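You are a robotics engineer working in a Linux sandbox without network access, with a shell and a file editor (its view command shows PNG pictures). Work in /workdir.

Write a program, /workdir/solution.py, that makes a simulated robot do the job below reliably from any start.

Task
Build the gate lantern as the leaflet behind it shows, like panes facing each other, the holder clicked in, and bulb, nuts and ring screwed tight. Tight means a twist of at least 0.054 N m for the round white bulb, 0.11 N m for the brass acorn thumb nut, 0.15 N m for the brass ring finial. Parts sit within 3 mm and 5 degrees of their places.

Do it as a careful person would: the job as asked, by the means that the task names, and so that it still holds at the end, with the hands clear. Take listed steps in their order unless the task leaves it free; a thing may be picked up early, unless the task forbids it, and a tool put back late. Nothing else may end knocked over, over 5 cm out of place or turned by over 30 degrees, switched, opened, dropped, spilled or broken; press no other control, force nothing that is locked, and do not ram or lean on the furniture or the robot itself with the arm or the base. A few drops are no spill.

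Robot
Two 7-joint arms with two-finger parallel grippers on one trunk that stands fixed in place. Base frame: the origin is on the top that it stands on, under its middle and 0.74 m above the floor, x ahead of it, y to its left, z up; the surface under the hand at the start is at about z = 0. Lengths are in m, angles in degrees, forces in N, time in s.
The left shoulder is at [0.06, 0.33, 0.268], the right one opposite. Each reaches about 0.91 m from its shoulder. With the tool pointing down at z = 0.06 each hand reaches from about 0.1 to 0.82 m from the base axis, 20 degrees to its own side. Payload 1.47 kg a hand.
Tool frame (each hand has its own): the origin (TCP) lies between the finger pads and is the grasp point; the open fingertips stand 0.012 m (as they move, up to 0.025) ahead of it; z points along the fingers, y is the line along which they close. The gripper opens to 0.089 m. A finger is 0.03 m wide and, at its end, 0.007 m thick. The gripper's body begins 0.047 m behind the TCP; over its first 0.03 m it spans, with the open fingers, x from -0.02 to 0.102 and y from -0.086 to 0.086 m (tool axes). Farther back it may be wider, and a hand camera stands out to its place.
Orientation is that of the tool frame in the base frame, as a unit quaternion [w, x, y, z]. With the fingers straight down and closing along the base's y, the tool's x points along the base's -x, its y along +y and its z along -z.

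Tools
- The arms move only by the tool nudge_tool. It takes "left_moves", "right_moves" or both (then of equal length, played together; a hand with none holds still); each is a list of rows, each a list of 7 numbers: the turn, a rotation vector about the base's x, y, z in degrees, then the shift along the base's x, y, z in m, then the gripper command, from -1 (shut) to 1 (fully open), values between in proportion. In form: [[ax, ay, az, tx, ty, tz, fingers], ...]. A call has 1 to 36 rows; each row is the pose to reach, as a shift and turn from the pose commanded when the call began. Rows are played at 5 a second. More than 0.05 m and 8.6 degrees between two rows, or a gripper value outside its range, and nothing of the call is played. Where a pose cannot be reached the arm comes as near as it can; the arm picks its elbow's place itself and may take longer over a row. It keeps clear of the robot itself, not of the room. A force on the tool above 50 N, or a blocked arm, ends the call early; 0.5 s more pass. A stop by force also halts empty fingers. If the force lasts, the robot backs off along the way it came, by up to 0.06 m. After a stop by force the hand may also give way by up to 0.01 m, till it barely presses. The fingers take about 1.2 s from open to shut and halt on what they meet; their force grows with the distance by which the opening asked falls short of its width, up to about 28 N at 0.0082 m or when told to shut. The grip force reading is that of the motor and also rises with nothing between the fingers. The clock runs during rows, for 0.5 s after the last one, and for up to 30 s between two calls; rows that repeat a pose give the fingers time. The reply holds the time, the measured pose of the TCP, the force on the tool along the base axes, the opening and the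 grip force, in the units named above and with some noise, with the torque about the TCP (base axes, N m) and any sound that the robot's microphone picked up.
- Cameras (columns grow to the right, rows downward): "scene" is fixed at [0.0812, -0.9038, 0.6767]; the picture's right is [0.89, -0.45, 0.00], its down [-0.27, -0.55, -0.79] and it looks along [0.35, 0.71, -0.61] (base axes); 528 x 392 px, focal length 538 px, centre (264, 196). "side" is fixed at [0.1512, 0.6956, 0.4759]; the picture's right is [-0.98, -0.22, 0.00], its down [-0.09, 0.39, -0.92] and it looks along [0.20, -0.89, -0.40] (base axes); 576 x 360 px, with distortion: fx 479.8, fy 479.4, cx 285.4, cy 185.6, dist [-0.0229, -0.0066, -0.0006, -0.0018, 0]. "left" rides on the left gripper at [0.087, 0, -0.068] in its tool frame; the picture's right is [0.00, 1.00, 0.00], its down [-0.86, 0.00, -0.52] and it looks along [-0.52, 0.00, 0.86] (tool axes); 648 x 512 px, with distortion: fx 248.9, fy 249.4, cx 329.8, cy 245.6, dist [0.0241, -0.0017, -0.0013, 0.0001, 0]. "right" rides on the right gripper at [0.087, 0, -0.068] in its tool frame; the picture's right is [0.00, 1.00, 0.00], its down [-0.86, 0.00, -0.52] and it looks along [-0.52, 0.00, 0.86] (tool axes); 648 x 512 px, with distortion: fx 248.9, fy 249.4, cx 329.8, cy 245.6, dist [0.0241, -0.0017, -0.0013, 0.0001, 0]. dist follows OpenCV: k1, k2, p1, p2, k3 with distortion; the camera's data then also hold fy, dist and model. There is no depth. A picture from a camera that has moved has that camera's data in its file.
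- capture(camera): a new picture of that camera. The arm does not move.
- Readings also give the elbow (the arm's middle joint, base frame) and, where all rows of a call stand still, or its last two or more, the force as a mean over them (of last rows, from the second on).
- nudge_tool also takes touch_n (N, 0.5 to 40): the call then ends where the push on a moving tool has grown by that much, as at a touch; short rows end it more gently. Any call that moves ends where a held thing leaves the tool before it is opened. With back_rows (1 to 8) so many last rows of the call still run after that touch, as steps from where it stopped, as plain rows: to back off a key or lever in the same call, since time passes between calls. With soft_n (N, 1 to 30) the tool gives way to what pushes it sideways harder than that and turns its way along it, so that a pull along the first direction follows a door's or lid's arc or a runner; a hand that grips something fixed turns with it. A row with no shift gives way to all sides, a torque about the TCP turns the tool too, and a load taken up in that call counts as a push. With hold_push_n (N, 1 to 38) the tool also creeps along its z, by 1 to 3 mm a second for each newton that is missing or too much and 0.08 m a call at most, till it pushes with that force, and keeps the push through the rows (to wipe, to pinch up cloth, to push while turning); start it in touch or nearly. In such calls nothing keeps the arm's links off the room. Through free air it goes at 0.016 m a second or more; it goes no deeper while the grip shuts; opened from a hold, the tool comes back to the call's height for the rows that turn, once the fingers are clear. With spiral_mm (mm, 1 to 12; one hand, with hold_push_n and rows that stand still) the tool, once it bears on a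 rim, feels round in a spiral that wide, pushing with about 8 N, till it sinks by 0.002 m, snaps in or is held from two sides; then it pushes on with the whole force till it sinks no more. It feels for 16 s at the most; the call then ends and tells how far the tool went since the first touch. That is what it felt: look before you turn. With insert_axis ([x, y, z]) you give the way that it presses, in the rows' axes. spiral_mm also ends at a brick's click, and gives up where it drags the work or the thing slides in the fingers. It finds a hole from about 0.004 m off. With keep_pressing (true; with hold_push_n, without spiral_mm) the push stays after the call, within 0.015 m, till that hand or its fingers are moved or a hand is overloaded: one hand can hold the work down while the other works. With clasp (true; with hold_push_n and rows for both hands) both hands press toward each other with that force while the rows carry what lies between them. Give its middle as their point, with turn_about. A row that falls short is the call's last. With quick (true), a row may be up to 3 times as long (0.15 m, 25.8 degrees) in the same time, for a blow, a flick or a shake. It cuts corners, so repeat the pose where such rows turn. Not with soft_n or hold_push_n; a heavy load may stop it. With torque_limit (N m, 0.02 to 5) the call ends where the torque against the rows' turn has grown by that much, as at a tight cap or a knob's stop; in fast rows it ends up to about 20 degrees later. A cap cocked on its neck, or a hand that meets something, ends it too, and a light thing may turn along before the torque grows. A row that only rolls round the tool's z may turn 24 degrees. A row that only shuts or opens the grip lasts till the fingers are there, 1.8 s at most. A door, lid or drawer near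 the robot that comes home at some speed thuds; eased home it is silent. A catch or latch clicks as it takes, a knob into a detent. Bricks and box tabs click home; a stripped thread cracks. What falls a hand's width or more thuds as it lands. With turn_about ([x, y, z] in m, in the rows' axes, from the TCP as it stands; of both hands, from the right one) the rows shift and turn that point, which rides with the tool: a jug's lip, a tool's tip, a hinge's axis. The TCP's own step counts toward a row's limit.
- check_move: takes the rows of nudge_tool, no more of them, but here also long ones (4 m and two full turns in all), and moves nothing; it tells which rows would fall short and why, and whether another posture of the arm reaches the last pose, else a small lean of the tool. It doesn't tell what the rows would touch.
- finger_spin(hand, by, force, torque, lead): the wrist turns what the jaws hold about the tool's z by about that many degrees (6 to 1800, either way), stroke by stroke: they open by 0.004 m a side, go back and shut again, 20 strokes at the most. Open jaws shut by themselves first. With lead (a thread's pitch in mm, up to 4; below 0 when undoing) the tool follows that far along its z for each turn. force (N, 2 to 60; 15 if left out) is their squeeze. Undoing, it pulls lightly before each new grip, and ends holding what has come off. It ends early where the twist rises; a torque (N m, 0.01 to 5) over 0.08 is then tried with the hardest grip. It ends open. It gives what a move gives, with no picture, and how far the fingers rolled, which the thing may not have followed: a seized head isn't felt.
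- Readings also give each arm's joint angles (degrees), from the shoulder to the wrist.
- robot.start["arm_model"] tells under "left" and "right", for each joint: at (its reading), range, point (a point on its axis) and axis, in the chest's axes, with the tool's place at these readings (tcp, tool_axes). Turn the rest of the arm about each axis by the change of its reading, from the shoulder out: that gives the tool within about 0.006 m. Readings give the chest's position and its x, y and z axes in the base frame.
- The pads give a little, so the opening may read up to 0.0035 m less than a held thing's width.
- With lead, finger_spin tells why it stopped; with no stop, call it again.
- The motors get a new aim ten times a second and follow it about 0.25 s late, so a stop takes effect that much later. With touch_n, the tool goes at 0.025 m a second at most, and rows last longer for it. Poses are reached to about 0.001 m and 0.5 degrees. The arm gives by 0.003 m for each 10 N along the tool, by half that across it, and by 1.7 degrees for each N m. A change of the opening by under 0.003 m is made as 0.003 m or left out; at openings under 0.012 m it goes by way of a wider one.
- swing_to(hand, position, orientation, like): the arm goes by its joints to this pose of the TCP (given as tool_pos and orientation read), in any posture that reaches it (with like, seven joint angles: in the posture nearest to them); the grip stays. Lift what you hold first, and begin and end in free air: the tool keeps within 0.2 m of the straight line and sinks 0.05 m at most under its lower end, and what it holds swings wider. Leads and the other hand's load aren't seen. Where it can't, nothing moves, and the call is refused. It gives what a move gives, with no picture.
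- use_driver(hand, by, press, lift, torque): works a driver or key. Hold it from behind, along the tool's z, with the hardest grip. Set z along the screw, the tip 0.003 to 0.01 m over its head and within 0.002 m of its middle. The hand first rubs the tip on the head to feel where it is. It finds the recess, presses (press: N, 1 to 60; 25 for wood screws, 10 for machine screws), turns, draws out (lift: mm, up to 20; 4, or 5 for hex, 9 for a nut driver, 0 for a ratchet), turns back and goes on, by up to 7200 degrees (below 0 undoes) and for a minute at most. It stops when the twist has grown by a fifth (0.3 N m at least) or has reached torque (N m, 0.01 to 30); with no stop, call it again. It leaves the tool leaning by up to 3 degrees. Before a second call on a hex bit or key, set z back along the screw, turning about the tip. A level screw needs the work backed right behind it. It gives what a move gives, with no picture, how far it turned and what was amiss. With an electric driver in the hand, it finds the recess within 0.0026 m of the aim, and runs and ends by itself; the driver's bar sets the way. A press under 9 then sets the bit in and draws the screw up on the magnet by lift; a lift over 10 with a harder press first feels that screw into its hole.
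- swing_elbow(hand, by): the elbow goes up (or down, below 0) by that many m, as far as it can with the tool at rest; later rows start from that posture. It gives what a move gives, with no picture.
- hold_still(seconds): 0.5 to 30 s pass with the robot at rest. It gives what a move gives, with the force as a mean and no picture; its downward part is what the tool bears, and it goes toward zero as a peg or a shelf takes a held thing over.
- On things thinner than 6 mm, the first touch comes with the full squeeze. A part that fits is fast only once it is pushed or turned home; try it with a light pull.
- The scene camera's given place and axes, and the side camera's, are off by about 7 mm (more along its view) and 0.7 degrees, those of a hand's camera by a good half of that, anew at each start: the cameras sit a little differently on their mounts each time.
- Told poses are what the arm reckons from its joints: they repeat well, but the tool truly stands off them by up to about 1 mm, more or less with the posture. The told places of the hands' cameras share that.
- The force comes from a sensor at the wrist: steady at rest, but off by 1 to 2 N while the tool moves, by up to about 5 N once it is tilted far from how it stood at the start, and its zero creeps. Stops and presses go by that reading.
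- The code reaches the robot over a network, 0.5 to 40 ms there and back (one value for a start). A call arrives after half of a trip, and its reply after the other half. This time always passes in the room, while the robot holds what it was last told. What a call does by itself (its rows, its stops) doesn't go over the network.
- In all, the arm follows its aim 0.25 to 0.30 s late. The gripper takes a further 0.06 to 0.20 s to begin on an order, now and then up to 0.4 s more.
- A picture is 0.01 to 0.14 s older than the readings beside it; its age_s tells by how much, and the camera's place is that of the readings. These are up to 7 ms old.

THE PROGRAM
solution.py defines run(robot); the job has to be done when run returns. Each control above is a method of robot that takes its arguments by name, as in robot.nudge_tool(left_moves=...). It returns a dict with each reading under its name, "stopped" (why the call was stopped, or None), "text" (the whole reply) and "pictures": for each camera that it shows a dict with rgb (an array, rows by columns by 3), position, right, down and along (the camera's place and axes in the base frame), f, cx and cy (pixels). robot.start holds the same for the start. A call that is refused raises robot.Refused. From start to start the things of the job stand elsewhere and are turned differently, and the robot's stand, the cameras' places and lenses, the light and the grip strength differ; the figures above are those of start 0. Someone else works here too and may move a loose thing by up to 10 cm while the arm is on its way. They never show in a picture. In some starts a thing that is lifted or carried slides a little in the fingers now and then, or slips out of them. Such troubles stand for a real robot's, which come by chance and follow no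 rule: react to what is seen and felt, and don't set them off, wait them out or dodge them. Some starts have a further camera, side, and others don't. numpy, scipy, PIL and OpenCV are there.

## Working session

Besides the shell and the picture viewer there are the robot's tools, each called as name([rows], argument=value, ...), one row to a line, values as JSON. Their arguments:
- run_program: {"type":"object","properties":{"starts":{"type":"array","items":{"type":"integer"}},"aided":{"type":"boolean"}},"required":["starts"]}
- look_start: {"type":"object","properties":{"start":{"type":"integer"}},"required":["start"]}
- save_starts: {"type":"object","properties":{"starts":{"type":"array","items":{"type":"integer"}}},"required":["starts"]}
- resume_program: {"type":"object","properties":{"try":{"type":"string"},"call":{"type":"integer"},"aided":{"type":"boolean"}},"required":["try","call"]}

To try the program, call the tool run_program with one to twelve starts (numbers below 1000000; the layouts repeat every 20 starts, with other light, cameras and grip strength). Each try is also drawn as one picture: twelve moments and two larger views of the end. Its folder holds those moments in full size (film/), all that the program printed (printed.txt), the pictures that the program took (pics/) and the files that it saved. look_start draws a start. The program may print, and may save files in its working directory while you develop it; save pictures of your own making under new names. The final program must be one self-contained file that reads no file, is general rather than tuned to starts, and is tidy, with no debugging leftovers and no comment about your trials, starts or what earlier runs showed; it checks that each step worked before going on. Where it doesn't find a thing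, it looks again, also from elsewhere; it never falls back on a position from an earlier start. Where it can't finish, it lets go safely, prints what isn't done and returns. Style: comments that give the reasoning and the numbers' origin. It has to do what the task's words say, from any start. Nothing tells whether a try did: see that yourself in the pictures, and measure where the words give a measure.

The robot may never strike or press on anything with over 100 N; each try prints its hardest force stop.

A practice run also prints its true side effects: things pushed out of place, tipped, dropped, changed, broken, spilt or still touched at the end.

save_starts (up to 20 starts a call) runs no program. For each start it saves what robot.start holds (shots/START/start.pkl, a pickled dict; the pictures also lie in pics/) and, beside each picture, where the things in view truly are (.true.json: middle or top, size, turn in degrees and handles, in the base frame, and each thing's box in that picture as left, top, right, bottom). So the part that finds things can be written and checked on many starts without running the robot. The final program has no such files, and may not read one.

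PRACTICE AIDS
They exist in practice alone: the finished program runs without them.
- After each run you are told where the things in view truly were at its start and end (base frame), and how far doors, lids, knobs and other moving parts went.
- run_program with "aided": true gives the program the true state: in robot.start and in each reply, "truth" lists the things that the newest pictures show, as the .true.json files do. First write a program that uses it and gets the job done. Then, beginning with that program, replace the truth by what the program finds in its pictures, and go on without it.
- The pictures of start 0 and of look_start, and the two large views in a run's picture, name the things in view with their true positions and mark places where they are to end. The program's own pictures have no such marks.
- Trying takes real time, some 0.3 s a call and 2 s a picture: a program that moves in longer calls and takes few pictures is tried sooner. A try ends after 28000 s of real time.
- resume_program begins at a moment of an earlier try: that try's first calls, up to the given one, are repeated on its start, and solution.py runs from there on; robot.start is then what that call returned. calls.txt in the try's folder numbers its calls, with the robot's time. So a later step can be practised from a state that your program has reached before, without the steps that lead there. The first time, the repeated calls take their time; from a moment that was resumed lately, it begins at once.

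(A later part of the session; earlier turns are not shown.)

run_program(starts=[100,101,102,103,104,105,106,107,108,109], aided=true)

```text
start 100: the program ran to its end; ended at 1293 s after 650 calls; force stops 0; side effects: none; picture: runs/050_start100/film.png
truly, at the start (base frame, m): silver cone reflector middle [0.335, -0.02, 0.032], turned -90.0 degrees; grooved corner post middle [0.255, 0.055, 0.06], turned -90.0 degrees; amber pane middle [0.255, 0.145, 0.056], turned -90.0 degrees; grooved corner post middle [0.325, 0.055, 0.06], turned -90.0 degrees; opal pane middle [0.325, 0.145, 0.056], turned -90.0 degrees; grooved corner post middle [0.395, 0.055, 0.06], turned -90.0 degrees; amber pane middle [0.395, 0.145, 0.056], turned -90.0 degrees; grooved corner post middle [0.465, 0.055, 0.06], turned -90.0 degrees; opal pane middle [0.465, 0.145, 0.056], turned -90.0 degrees; square top frame middle [0.345, -0.32, 0.031], turned -90.0 degrees; copper lantern roof middle [0.474, -0.364, 0.047], turned -96.0 degrees; black rain disc middle [0.34, -0.445, 0.027], turned -90.0 degrees; ivory lamp holder middle [0.255, -0.03, 0.035], turned -90.0 degrees; round white bulb middle [0.415, -0.025, 0.049], turned -90.0 degrees; brass acorn thumb nut middle [0.245, -0.28, 0.021], turned -90.0 degrees; brass acorn thumb nut middle [0.245, -0.335, 0.021], turned -90.0 degrees
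truly, at the end (base frame, m): silver cone reflector middle [0.349, -0.154, 0.05], turned -84.0 degrees; grooved corner post middle [0.396, -0.109, 0.077], turned -90.0 degrees; amber pane middle [0.35, -0.108, 0.08], turned 0.0 degrees; grooved corner post middle [0.395, -0.201, 0.077], turned -91.0 degrees; opal pane middle [0.396, -0.156, 0.08], turned -90.0 degrees; grooved corner post middle [0.302, -0.2, 0.077], turned -91.0 degrees; amber pane middle [0.348, -0.201, 0.08], turned -1.0 degrees; grooved corner post middle [0.303, -0.107, 0.077], turned 179.0 degrees; opal pane middle [0.304, -0.153, 0.08], turned -91.0 degrees; square top frame middle [0.349, -0.154, 0.128], turned 90.0 degrees; copper lantern roof middle [0.349, -0.154, 0.159], turned -91.0 degrees; black rain disc middle [0.35, -0.154, 0.182], turned -67.0 degrees; ivory lamp holder middle [0.349, -0.154, 0.053], turned -97.0 degrees; round white bulb middle [0.349, -0.154, 0.095], turned 71.0 degrees; brass acorn thumb nut middle [0.395, -0.108, 0.14], turned 58.0 degrees; brass acorn thumb nut middle [0.395, -0.2, 0.14], turned 56.0 degrees
Trouble: the reflector is not where it was.
The lantern is built.

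start 101: the program ran to its end; ended at 1805 s after 930 calls; force stops 0; side effects: none; picture: runs/050_start101/film.png
truly, at the start (base frame, m): silver cone reflector middle [0.285, 0.08, 0.032], turned -90.0 degrees; grooved corner post middle [0.205, 0.155, 0.06], turned -90.0 degrees; amber pane middle [0.205, 0.245, 0.056], turned -90.0 degrees; grooved corner post middle [0.275, 0.155, 0.06], turned -90.0 degrees; opal pane middle [0.275, 0.245, 0.056], turned -90.0 degrees; grooved corner post middle [0.345, 0.155, 0.06], turned -90.0 degrees; amber pane middle [0.345, 0.245, 0.056], turned -90.0 degrees; grooved corner post middle [0.415, 0.155, 0.06], turned -90.0 degrees; opal pane middle [0.415, 0.245, 0.056], turned -90.0 degrees; square top frame middle [0.295, -0.22, 0.031], turned -90.0 degrees; copper lantern roof middle [0.42, -0.22, 0.047], turned -90.0 degrees; black rain disc middle [0.29, -0.345, 0.027], turned -90.0 degrees; ivory lamp holder middle [0.205, 0.07, 0.035], turned -90.0 degrees; round white bulb middle [0.365, 0.075, 0.049], turned -90.0 degrees; brass acorn thumb nut middle [0.195, -0.18, 0.021], turned -90.0 degrees; brass acorn thumb nut middle [0.183, -0.216, 0.021], turned 86.0 degrees
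truly, at the end (base frame, m): silver cone reflector middle [0.299, -0.054, 0.05], turned -135.0 degrees; grooved corner post middle [0.345, -0.009, 0.077], turned -92.0 degrees; amber pane middle [0.299, -0.008, 0.08], turned 0.0 degrees; grooved corner post middle [0.344, -0.101, 0.077], turned -179.0 degrees; opal pane middle [0.344, -0.055, 0.08], turned -90.0 degrees; grooved corner post middle [0.252, -0.101, 0.077], turned -90.0 degrees; amber pane middle [0.298, -0.101, 0.08], turned 0.0 degrees; grooved corner post middle [0.253, -0.009, 0.077], turned 179.0 degrees; opal pane middle [0.252, -0.055, 0.08], turned -90.0 degrees; square top frame middle [0.298, -0.054, 0.128], turned 180.0 degrees; copper lantern roof middle [0.299, -0.054, 0.159], turned -1.0 degrees; black rain disc middle [0.299, -0.054, 0.182], turned -45.0 degrees; ivory lamp holder middle [0.299, -0.055, 0.053], turned -79.0 degrees; round white bulb middle [0.299, -0.055, 0.094], turned 44.0 degrees; brass acorn thumb nut middle [0.253, -0.101, 0.14], turned -1.0 degrees; brass acorn thumb nut middle [0.253, -0.009, 0.14], turned -107.0 degrees
Trouble: the nut is not where it was.
Trouble: the fingers did not get round the ring finial.
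Trouble: the fingers did not get round the ring finial.
Trouble: no ring finial is in sight.
Trouble: no ring finial is in sight.
Trouble: no ring finial is in sight.
Trouble: no ring finial is in sight.
Trouble: no ring finial is in sight.
Trouble: no ring finial is in sight.
Trouble: no ring finial is in sight.
GIVE UP nine attempts at one step failed

start 102: the program ran to its end; ended at 1380 s after 742 calls; force stops 0; side effects: none; picture: runs/050_start102/film.png
truly, at the start (base frame, m): silver cone reflector middle [0.285, -0.02, 0.032], turned -90.0 degrees; grooved corner post middle [0.205, 0.055, 0.06], turned -90.0 degrees; amber pane middle [0.205, 0.145, 0.056], turned -90.0 degrees; grooved corner post middle [0.275, 0.055, 0.06], turned -90.0 degrees; opal pane middle [0.275, 0.145, 0.056], turned -90.0 degrees; grooved corner post middle [0.345, 0.055, 0.06], turned -90.0 degrees; amber pane middle [0.345, 0.145, 0.056], turned -90.0 degrees; grooved corner post middle [0.415, 0.055, 0.06], turned -90.0 degrees; opal pane middle [0.415, 0.145, 0.056], turned -90.0 degrees; square top frame middle [0.295, -0.32, 0.031], turned -90.0 degrees; copper lantern roof middle [0.42, -0.32, 0.047], turned -90.0 degrees; black rain disc middle [0.29, -0.445, 0.027], turned -90.0 degrees; ivory lamp holder middle [0.205, -0.03, 0.035], turned -90.0 degrees; round white bulb middle [0.365, -0.025, 0.049], turned -90.0 degrees; brass acorn thumb nut middle [0.195, -0.28, 0.021], turned -90.0 degrees; brass acorn thumb nut middle [0.195, -0.335, 0.021], turned -90.0 degrees
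truly, at the end (base frame, m): silver cone reflector middle [0.299, -0.154, 0.05], turned -30.0 degrees; grooved corner post middle [0.346, -0.108, 0.077], turned -92.0 degrees; amber pane middle [0.3, -0.108, 0.08], turned 0.0 degrees; grooved corner post middle [0.346, -0.2, 0.077], turned -90.0 degrees; opal pane middle [0.346, -0.154, 0.08], turned -90.0 degrees; grooved corner post middle [0.254, -0.201, 0.077], turned 180.0 degrees; amber pane middle [0.299, -0.201, 0.08], turned 0.0 degrees; grooved corner post middle [0.254, -0.108, 0.077], turned -180.0 degrees; opal pane middle [0.254, -0.155, 0.08], turned -90.0 degrees; square top frame middle [0.301, -0.154, 0.128], turned 0.0 degrees; copper lantern roof middle [0.301, -0.154, 0.159], turned -1.0 degrees; black rain disc middle [0.301, -0.153, 0.182], turned -61.0 degrees; ivory lamp holder middle [0.3, -0.154, 0.053], turned -91.0 degrees; round white bulb middle [0.3, -0.154, 0.094], turned 74.0 degrees; brass acorn thumb nut middle [0.254, -0.2, 0.14], turned 89.0 degrees; brass acorn thumb nut middle [0.254, -0.108, 0.14], turned 65.0 degrees
The lantern is built.

start 103: the program ran to its end; ended at 1198 s after 596 calls; force stops 0; side effects: none; picture: runs/050_start103/film.png
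truly, at the start (base frame, m): silver cone reflector middle [0.487, -0.117, 0.032], turned 151.0 degrees; grooved corner post middle [0.255, 0.055, 0.06], turned -90.0 degrees; amber pane middle [0.255, 0.145, 0.056], turned -90.0 degrees; grooved corner post middle [0.325, 0.055, 0.06], turned -90.0 degrees; opal pane middle [0.325, 0.145, 0.056], turned -90.0 degrees; grooved corner post middle [0.395, 0.055, 0.06], turned -90.0 degrees; amber pane middle [0.395, 0.145, 0.056], turned -90.0 degrees; grooved corner post middle [0.465, 0.055, 0.06], turned -90.0 degrees; opal pane middle [0.465, 0.145, 0.056], turned -90.0 degrees; square top frame middle [0.345, -0.32, 0.031], turned -90.0 degrees; copper lantern roof middle [0.47, -0.32, 0.047], turned -90.0 degrees; black rain disc middle [0.34, -0.445, 0.027], turned -90.0 degrees; ivory lamp holder middle [0.255, -0.03, 0.035], turned -90.0 degrees; round white bulb middle [0.415, -0.025, 0.049], turned -90.0 degrees; brass acorn thumb nut middle [0.237, -0.26, 0.021], turned -147.0 degrees; brass acorn thumb nut middle [0.245, -0.335, 0.021], turned -90.0 degrees
truly, at the end (base frame, m): silver cone reflector middle [0.351, -0.155, 0.05], turned 46.0 degrees; grooved corner post middle [0.397, -0.109, 0.077], turned -90.0 degrees; amber pane middle [0.35, -0.109, 0.08], turned 0.0 degrees; grooved corner post middle [0.396, -0.202, 0.077], turned -90.0 degrees; opal pane middle [0.396, -0.156, 0.08], turned -90.0 degrees; grooved corner post middle [0.304, -0.201, 0.077], turned -89.0 degrees; amber pane middle [0.35, -0.201, 0.08], turned 0.0 degrees; grooved corner post middle [0.304, -0.109, 0.077], turned 180.0 degrees; opal pane middle [0.303, -0.155, 0.08], turned -90.0 degrees; square top frame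 middle [0.351, -0.155, 0.128], turned 179.0 degrees; copper lantern roof middle [0.351, -0.155, 0.159], turned -92.0 degrees; black rain disc middle [0.351, -0.154, 0.182], turned -67.0 degrees; ivory lamp holder middle [0.35, -0.155, 0.053], turned -90.0 degrees; round white bulb middle [0.35, -0.155, 0.094], turned 79.0 degrees; brass acorn thumb nut middle [0.396, -0.201, 0.14], turned 20.0 degrees; brass acorn thumb nut middle [0.304, -0.201, 0.14], turned 81.0 degrees
Trouble-SLIDE lamp holder [-0.4  0.7  3.6] tilt 0 foot z 0.055
The lantern is built.

start 104: the program ran to its end; ended at 1057 s after 571 calls; force stops 0; side effects: none; picture: runs/050_start104/film.png
truly, at the start (base frame, m): silver cone reflector middle [0.335, 0.08, 0.032], turned -90.0 degrees; grooved corner post middle [0.255, 0.155, 0.06], turned -90.0 degrees; amber pane middle [0.255, 0.245, 0.056], turned -90.0 degrees; grooved corner post middle [0.325, 0.155, 0.06], turned -90.0 degrees; opal pane middle [0.325, 0.245, 0.056], turned -90.0 degrees; grooved corner post middle [0.395, 0.155, 0.06], turned -90.0 degrees; amber pane middle [0.395, 0.245, 0.056], turned -90.0 degrees; grooved corner post middle [0.465, 0.155, 0.06], turned -90.0 degrees; opal pane middle [0.465, 0.245, 0.056], turned -90.0 degrees; square top frame middle [0.345, -0.22, 0.031], turned -90.0 degrees; copper lantern roof middle [0.47, -0.22, 0.047], turned -90.0 degrees; black rain disc middle [0.34, -0.345, 0.027], turned -90.0 degrees; ivory lamp holder middle [0.255, 0.07, 0.035], turned -90.0 degrees; round white bulb middle [0.415, 0.075, 0.049], turned -90.0 degrees; brass acorn thumb nut middle [0.245, -0.18, 0.021], turned -90.0 degrees; brass acorn thumb nut middle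 [0.226, -0.238, 0.021], turned -76.0 degrees
truly, at the end (base frame, m): silver cone reflector middle [0.35, -0.054, 0.05], turned -135.0 degrees; grooved corner post middle [0.396, -0.008, 0.078], turned 180.0 degrees; amber pane middle [0.35, -0.007, 0.08], turned 0.0 degrees; grooved corner post middle [0.396, -0.101, 0.078], turned -91.0 degrees; opal pane middle [0.325, 0.245, 0.056], turned -90.0 degrees; grooved corner post middle [0.305, -0.1, 0.078], turned 180.0 degrees; amber pane middle [0.248, 0.073, 0.014], turned -73.0 degrees; grooved corner post middle [0.304, -0.008, 0.078], turned -180.0 degrees; opal pane middle [0.465, 0.245, 0.056], turned -90.0 degrees; square top frame middle [0.345, -0.22, 0.031], turned -90.0 degrees; copper lantern roof middle [0.47, -0.22, 0.047], turned -90.0 degrees; black rain disc middle [0.34, -0.345, 0.027], turned -90.0 degrees; ivory lamp holder middle [0.35, -0.054, 0.053], turned -91.0 degrees; round white bulb middle [0.35, -0.054, 0.095], turned 55.0 degrees; brass acorn thumb nut middle [0.245, -0.18, 0.021], turned -90.0 degrees; brass acorn thumb nut middle [0.226, -0.238, 0.021], turned -76.0 degrees
Trouble-DROP amber pane tool [0.375 0.1   0.247] foot z 0.164
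Trouble: the amber pane slipped out of the fingers.
Trouble: the fingers did not get round the amber pane.
Trouble: the fingers did not get round the amber pane.
Trouble: the amber pane could not be grasped, and had to be dragged.
Trouble: the amber pane is not where it was.
Trouble-DROP amber pane tool [0.305 0.097 0.043] foot z 0.03
Trouble: the amber pane slipped out of the fingers.
Trouble-DROP amber pane tool [0.309 0.099 0.043] foot z 0.03
Trouble: the amber pane slipped out of the fingers.
Trouble-DROP amber pane tool [0.313 0.093 0.208] foot z 0.194
Trouble: the amber pane slipped out of the fingers.
Trouble: the amber pane could not be grasped, and had to be dragged.
GIVE UP nine attempts at one step failed

start 105: the program ran to its end; ended at 1347 s after 663 calls; force stops 0; side effects: none; picture: runs/050_start105/film.png
truly, at the start (base frame, m): silver cone reflector middle [0.285, 0.03, 0.032], turned -90.0 degrees; grooved corner post middle [0.205, 0.105, 0.06], turned -90.0 degrees; amber pane middle [0.205, 0.195, 0.056], turned -90.0 degrees; grooved corner post middle [0.275, 0.105, 0.06], turned -90.0 degrees; opal pane middle [0.275, 0.195, 0.056], turned -90.0 degrees; grooved corner post middle [0.345, 0.105, 0.06], turned -90.0 degrees; amber pane middle [0.345, 0.195, 0.056], turned -90.0 degrees; grooved corner post middle [0.415, 0.105, 0.06], turned -90.0 degrees; opal pane middle [0.415, 0.195, 0.056], turned -90.0 degrees; square top frame middle [0.295, -0.27, 0.031], turned -90.0 degrees; copper lantern roof middle [0.42, -0.27, 0.047], turned -90.0 degrees; black rain disc middle [0.29, -0.395, 0.027], turned -90.0 degrees; ivory lamp holder middle [0.205, 0.02, 0.035], turned -90.0 degrees; round white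 bulb middle [0.365, 0.025, 0.049], turned -90.0 degrees; brass acorn thumb nut middle [0.195, -0.23, 0.021], turned -90.0 degrees; brass acorn thumb nut middle [0.195, -0.285, 0.021], turned -90.0 degrees
truly, at the end (base frame, m): silver cone reflector middle [0.301, -0.104, 0.05], turned -119.0 degrees; grooved corner post middle [0.346, -0.056, 0.077], turned -90.0 degrees; grooved corner post middle [0.347, -0.149, 0.077], turned -90.0 degrees; opal pane middle [0.347, -0.102, 0.08], turned -90.0 degrees; grooved corner post middle [0.255, -0.15, 0.077], turned -180.0 degrees; amber pane middle [0.301, -0.148, 0.08], turned 1.0 degrees; grooved corner post middle [0.255, -0.057, 0.077], turned -179.0 degrees; opal pane middle [0.256, -0.104, 0.08], turned -90.0 degrees; square top frame middle [0.302, -0.102, 0.128], turned -180.0 degrees; copper lantern roof middle [0.302, -0.102, 0.159], turned -91.0 degrees; black rain disc middle [0.302, -0.102, 0.182], turned -61.0 degrees; ivory lamp holder middle [0.301, -0.103, 0.053], turned -91.0 degrees; round white bulb middle [0.301, -0.103, 0.094], turned 67.0 degrees; brass acorn thumb nut middle [0.255, -0.15, 0.14], turned 85.0 degrees; brass acorn thumb nut middle [0.347, -0.149, 0.14], turned 68.0 degrees; brass acorn thumb nut middle [0.346, -0.057, 0.14], turned 84.0 degrees
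Trouble: the ring finial is not where it was.
The lantern is built.

start 106: the program ran to its end; ended at 1373 s after 684 calls; force stops 0; side effects: none; picture: runs/050_start106/film.png
truly, at the start (base frame, m): silver cone reflector middle [0.347, 0.015, 0.032], turned 178.0 degrees; grooved corner post middle [0.255, 0.105, 0.06], turned -90.0 degrees; amber pane middle [0.255, 0.195, 0.056], turned -90.0 degrees; grooved corner post middle [0.325, 0.105, 0.06], turned -90.0 degrees; opal pane middle [0.325, 0.195, 0.056], turned -90.0 degrees; grooved corner post middle [0.395, 0.105, 0.06], turned -90.0 degrees; amber pane middle [0.395, 0.195, 0.056], turned -90.0 degrees; grooved corner post middle [0.465, 0.105, 0.06], turned -90.0 degrees; opal pane middle [0.465, 0.195, 0.056], turned -90.0 degrees; square top frame middle [0.345, -0.27, 0.031], turned -90.0 degrees; copper lantern roof middle [0.47, -0.27, 0.047], turned -90.0 degrees; black rain disc middle [0.34, -0.395, 0.027], turned -90.0 degrees; ivory lamp holder middle [0.241, 0.013, 0.025], turned 148.0 degrees; round white bulb middle [0.408, -0.013, 0.028], turned -133.0 degrees; brass acorn thumb nut middle [0.245, -0.23, 0.021], turned -90.0 degrees; brass acorn thumb nut middle [0.245, -0.285, 0.021], turned -90.0 degrees
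truly, at the end (base frame, m): silver cone reflector middle [0.351, -0.105, 0.05], turned -137.0 degrees; grooved corner post middle [0.397, -0.059, 0.077], turned -90.0 degrees; amber pane middle [0.351, -0.059, 0.08], turned 0.0 degrees; grooved corner post middle [0.396, -0.151, 0.077], turned -91.0 degrees; opal pane middle [0.397, -0.104, 0.08], turned -90.0 degrees; grooved corner post middle [0.304, -0.15, 0.077], turned 179.0 degrees; amber pane middle [0.35, -0.15, 0.08], turned 0.0 degrees; grooved corner post middle [0.305, -0.058, 0.077], turned 179.0 degrees; opal pane middle [0.305, -0.104, 0.08], turned -90.0 degrees; square top frame middle [0.35, -0.104, 0.128], turned 179.0 degrees; copper lantern roof middle [0.35, -0.104, 0.159], turned -92.0 degrees; black rain disc middle [0.35, -0.104, 0.182], turned -62.0 degrees; ivory lamp holder middle [0.35, -0.104, 0.053], turned -6.0 degrees; round white bulb middle [0.35, -0.104, 0.094], turned 53.0 degrees; brass acorn thumb nut middle [0.397, -0.058, 0.14], turned 34.0 degrees; brass acorn thumb nut middle [0.304, -0.15, 0.14], turned 58.0 degrees
Trouble: the lamp holder is not where it was.
Trouble-SLIDE amber pane [ 0.5  0.4 11.7] tilt 0 foot z 0.164
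Trouble-SLIDE amber pane [0.1 0.9 3.9] tilt 0 foot z 0.164
Trouble-SLIDE nut [ 0.1 -0.1  2.2] tilt 6 foot z 0.172
The lantern is built.

start 107: the program ran to its end; ended at 3169 s after 1869 calls; force stops 0; side effects: none; picture: runs/050_start107/film.png
truly, at the start (base frame, m): silver cone reflector middle [0.335, 0.18, 0.032], turned -90.0 degrees; grooved corner post middle [0.255, 0.255, 0.06], turned -90.0 degrees; amber pane middle [0.255, 0.345, 0.056], turned -90.0 degrees; grooved corner post middle [0.325, 0.255, 0.06], turned -90.0 degrees; opal pane middle [0.325, 0.345, 0.056], turned -90.0 degrees; grooved corner post middle [0.395, 0.255, 0.06], turned -90.0 degrees; amber pane middle [0.395, 0.345, 0.056], turned -90.0 degrees; grooved corner post middle [0.465, 0.255, 0.06], turned -90.0 degrees; opal pane middle [0.465, 0.345, 0.056], turned -90.0 degrees; square top frame middle [0.345, -0.12, 0.031], turned -90.0 degrees; copper lantern roof middle [0.47, -0.12, 0.047], turned -90.0 degrees; black rain disc middle [0.34, -0.245, 0.027], turned -90.0 degrees; ivory lamp holder middle [0.255, 0.17, 0.035], turned -90.0 degrees; round white bulb middle [0.44, 0.155, 0.028], turned 26.0 degrees; brass acorn thumb nut middle [0.245, -0.08, 0.021], turned -90.0 degrees; brass acorn thumb nut middle [0.245, -0.135, 0.021], turned -90.0 degrees
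truly, at the end (base frame, m): silver cone reflector middle [0.343, 0.045, 0.05], turned -69.0 degrees; grooved corner post middle [0.386, 0.093, 0.077], turned -87.0 degrees; amber pane middle [0.339, 0.09, 0.08], turned 3.0 degrees; grooved corner post middle [0.391, 0.001, 0.077], turned -87.0 degrees; opal pane middle [0.388, 0.047, 0.08], turned 94.0 degrees; grooved corner post middle [0.299, -0.003, 0.077], turned -89.0 degrees; amber pane middle [0.346, -0.001, 0.08], turned -177.0 degrees; grooved corner post middle [0.294, 0.088, 0.077], turned -87.0 degrees; opal pane middle [0.297, 0.042, 0.08], turned 94.0 degrees; square top frame middle [0.342, 0.045, 0.128], turned -85.0 degrees; copper lantern roof middle [0.342, 0.045, 0.159], turned 4.0 degrees; black rain disc middle [0.342, 0.045, 0.182], turned -58.0 degrees; ivory lamp holder middle [0.342, 0.045, 0.053], turned -30.0 degrees; round white bulb middle [0.342, 0.045, 0.094], turned 180.0 degrees; brass acorn thumb nut middle [0.294, 0.089, 0.14], turned 157.0 degrees; brass acorn thumb nut middle [0.391, 0.002, 0.14], turned 171.0 degrees
Trouble-DROP bulb tool [0.497 0.166 0.069] foot z 0.047
Trouble: the bulb slipped out of the fingers.
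Trouble: the post finds no way in.
Trouble-SLIDE opal pane [-0.  -0.4  6.4] tilt 0 foot z 0.165
Trouble: the fingers did not close on the nut.
Trouble: the nut finds no way in.
Trouble: the nut finds no way in.
Trouble: the nut finds no way in.
Trouble: the nut is not where it was.
Trouble: the nut is not where it was.
Trouble: the nut is not where it was.
Trouble: the nut is not where it was.
Trouble: the fingers did not close on the nut.
The lantern is built.

start 108: the program ran to its end; ended at 1470 s after 737 calls; force stops 0; side effects: none; picture: runs/050_start108/film.png
truly, at the start (base frame, m): silver cone reflector middle [0.441, 0.152, 0.032], turned -13.0 degrees; grooved corner post middle [0.205, 0.255, 0.06], turned -90.0 degrees; amber pane middle [0.205, 0.345, 0.056], turned -90.0 degrees; grooved corner post middle [0.275, 0.255, 0.06], turned -90.0 degrees; opal pane middle [0.275, 0.345, 0.056], turned -90.0 degrees; grooved corner post middle [0.345, 0.255, 0.06], turned -90.0 degrees; amber pane middle [0.345, 0.345, 0.056], turned -90.0 degrees; grooved corner post middle [0.415, 0.255, 0.06], turned -90.0 degrees; opal pane middle [0.415, 0.345, 0.056], turned -90.0 degrees; square top frame middle [0.295, -0.12, 0.031], turned -90.0 degrees; copper lantern roof middle [0.42, -0.12, 0.047], turned -90.0 degrees; black rain disc middle [0.29, -0.245, 0.027], turned -90.0 degrees; ivory lamp holder middle [0.205, 0.17, 0.035], turned -90.0 degrees; round white bulb middle [0.365, 0.175, 0.049], turned -90.0 degrees; brass acorn thumb nut middle [0.195, -0.08, 0.021], turned -90.0 degrees; brass acorn thumb nut middle [0.195, -0.135, 0.021], turned -90.0 degrees
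truly, at the end (base frame, m): silver cone reflector middle [0.3, 0.044, 0.05], turned -43.0 degrees; grooved corner post middle [0.345, 0.09, 0.077], turned -89.0 degrees; amber pane middle [0.299, 0.09, 0.08], turned 0.0 degrees; grooved corner post middle [0.346, -0.002, 0.077], turned 179.0 degrees; opal pane middle [0.254, 0.044, 0.08], turned -90.0 degrees; grooved corner post middle [0.253, -0.002, 0.077], turned 180.0 degrees; amber pane middle [0.3, -0.002, 0.08], turned -180.0 degrees; grooved corner post middle [0.253, 0.09, 0.077], turned -179.0 degrees; opal pane middle [0.346, 0.043, 0.08], turned 90.0 degrees; square top frame middle [0.299, 0.045, 0.128], turned -90.0 degrees; copper lantern roof middle [0.299, 0.045, 0.159], turned -91.0 degrees; black rain disc middle [0.299, 0.045, 0.182], turned -39.0 degrees; ivory lamp holder middle [0.299, 0.044, 0.053], turned -61.0 degrees; round white bulb middle [0.299, 0.044, 0.094], turned 59.0 degrees; brass acorn thumb nut middle [0.345, -0.002, 0.14], turned -15.0 degrees; brass acorn thumb nut middle [0.253, -0.002, 0.14], turned -19.0 degrees
Trouble-SLIDE post [ 0.  -0.1  2.8] tilt 1 foot z 0.151
Trouble-SLIDE amber pane [-1.  -0.3  2.5] tilt 0 foot z 0.038
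Trouble-DROP opal pane tool [0.275 0.344 0.125] foot z 0.042
Trouble: the opal pane slipped out of the fingers.
Trouble: the right hand did not get to [0.227 0.346 0.11 ]: None.
Trouble-SLIDE nut [-0.1  0.4  3.6] tilt 1 foot z 0.172
Trouble-DROP ring finial tool [ 0.388 -0.129  0.29 ] foot z 0.275
Trouble: the ring finial slipped out of the fingers.
The lantern is built.

start 109: the program ran to its end; ended at 1262 s after 628 calls; force stops 0; side effects: none; picture: runs/050_start109/film.png
truly, at the start (base frame, m): silver cone reflector middle [0.347, 0.06, 0.032], turned -76.0 degrees; grooved corner post middle [0.255, 0.155, 0.06], turned -90.0 degrees; amber pane middle [0.255, 0.245, 0.056], turned -90.0 degrees; grooved corner post middle [0.325, 0.155, 0.06], turned -90.0 degrees; opal pane middle [0.325, 0.245, 0.056], turned -90.0 degrees; grooved corner post middle [0.395, 0.155, 0.06], turned -90.0 degrees; amber pane middle [0.395, 0.245, 0.056], turned -90.0 degrees; grooved corner post middle [0.465, 0.155, 0.06], turned -90.0 degrees; opal pane middle [0.465, 0.245, 0.056], turned -90.0 degrees; square top frame middle [0.345, -0.22, 0.031], turned -90.0 degrees; copper lantern roof middle [0.47, -0.22, 0.047], turned -90.0 degrees; black rain disc middle [0.34, -0.345, 0.027], turned -90.0 degrees; ivory lamp holder middle [0.255, 0.07, 0.035], turned -90.0 degrees; round white bulb middle [0.415, 0.075, 0.049], turned -90.0 degrees; brass acorn thumb nut middle [0.245, -0.18, 0.021], turned -90.0 degrees; brass acorn thumb nut middle [0.245, -0.235, 0.021], turned -90.0 degrees
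truly, at the end (base frame, m): silver cone reflector middle [0.351, -0.055, 0.05], turned -122.0 degrees; grooved corner post middle [0.397, -0.008, 0.077], turned -180.0 degrees; amber pane middle [0.351, -0.008, 0.08], turned 0.0 degrees; grooved corner post middle [0.397, -0.101, 0.077], turned -91.0 degrees; opal pane middle [0.397, -0.054, 0.08], turned -90.0 degrees; grooved corner post middle [0.305, -0.101, 0.077], turned 179.0 degrees; amber pane middle [0.35, -0.101, 0.08], turned 0.0 degrees; grooved corner post middle [0.305, -0.008, 0.077], turned 180.0 degrees; opal pane middle [0.305, -0.054, 0.08], turned -90.0 degrees; square top frame middle [0.351, -0.054, 0.128], turned -90.0 degrees; copper lantern roof middle [0.351, -0.054, 0.159], turned -91.0 degrees; black rain disc middle [0.35, -0.054, 0.182], turned -62.0 degrees; ivory lamp holder middle [0.35, -0.054, 0.053], turned -94.0 degrees; round white bulb middle [0.35, -0.054, 0.094], turned 35.0 degrees; brass acorn thumb nut middle [0.304, -0.1, 0.14], turned -22.0 degrees; brass acorn thumb nut middle [0.396, -0.101, 0.14], turned 9.0 degrees
Trouble-SLIDE amber pane [0.5 0.  3. ] tilt 0 foot z 0.164
Trouble: the nut is not where it was.
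Trouble-SLIDE rain disc [-0.6 -0.3  3.7] tilt 1 foot z 0.224
The lantern is built.
```

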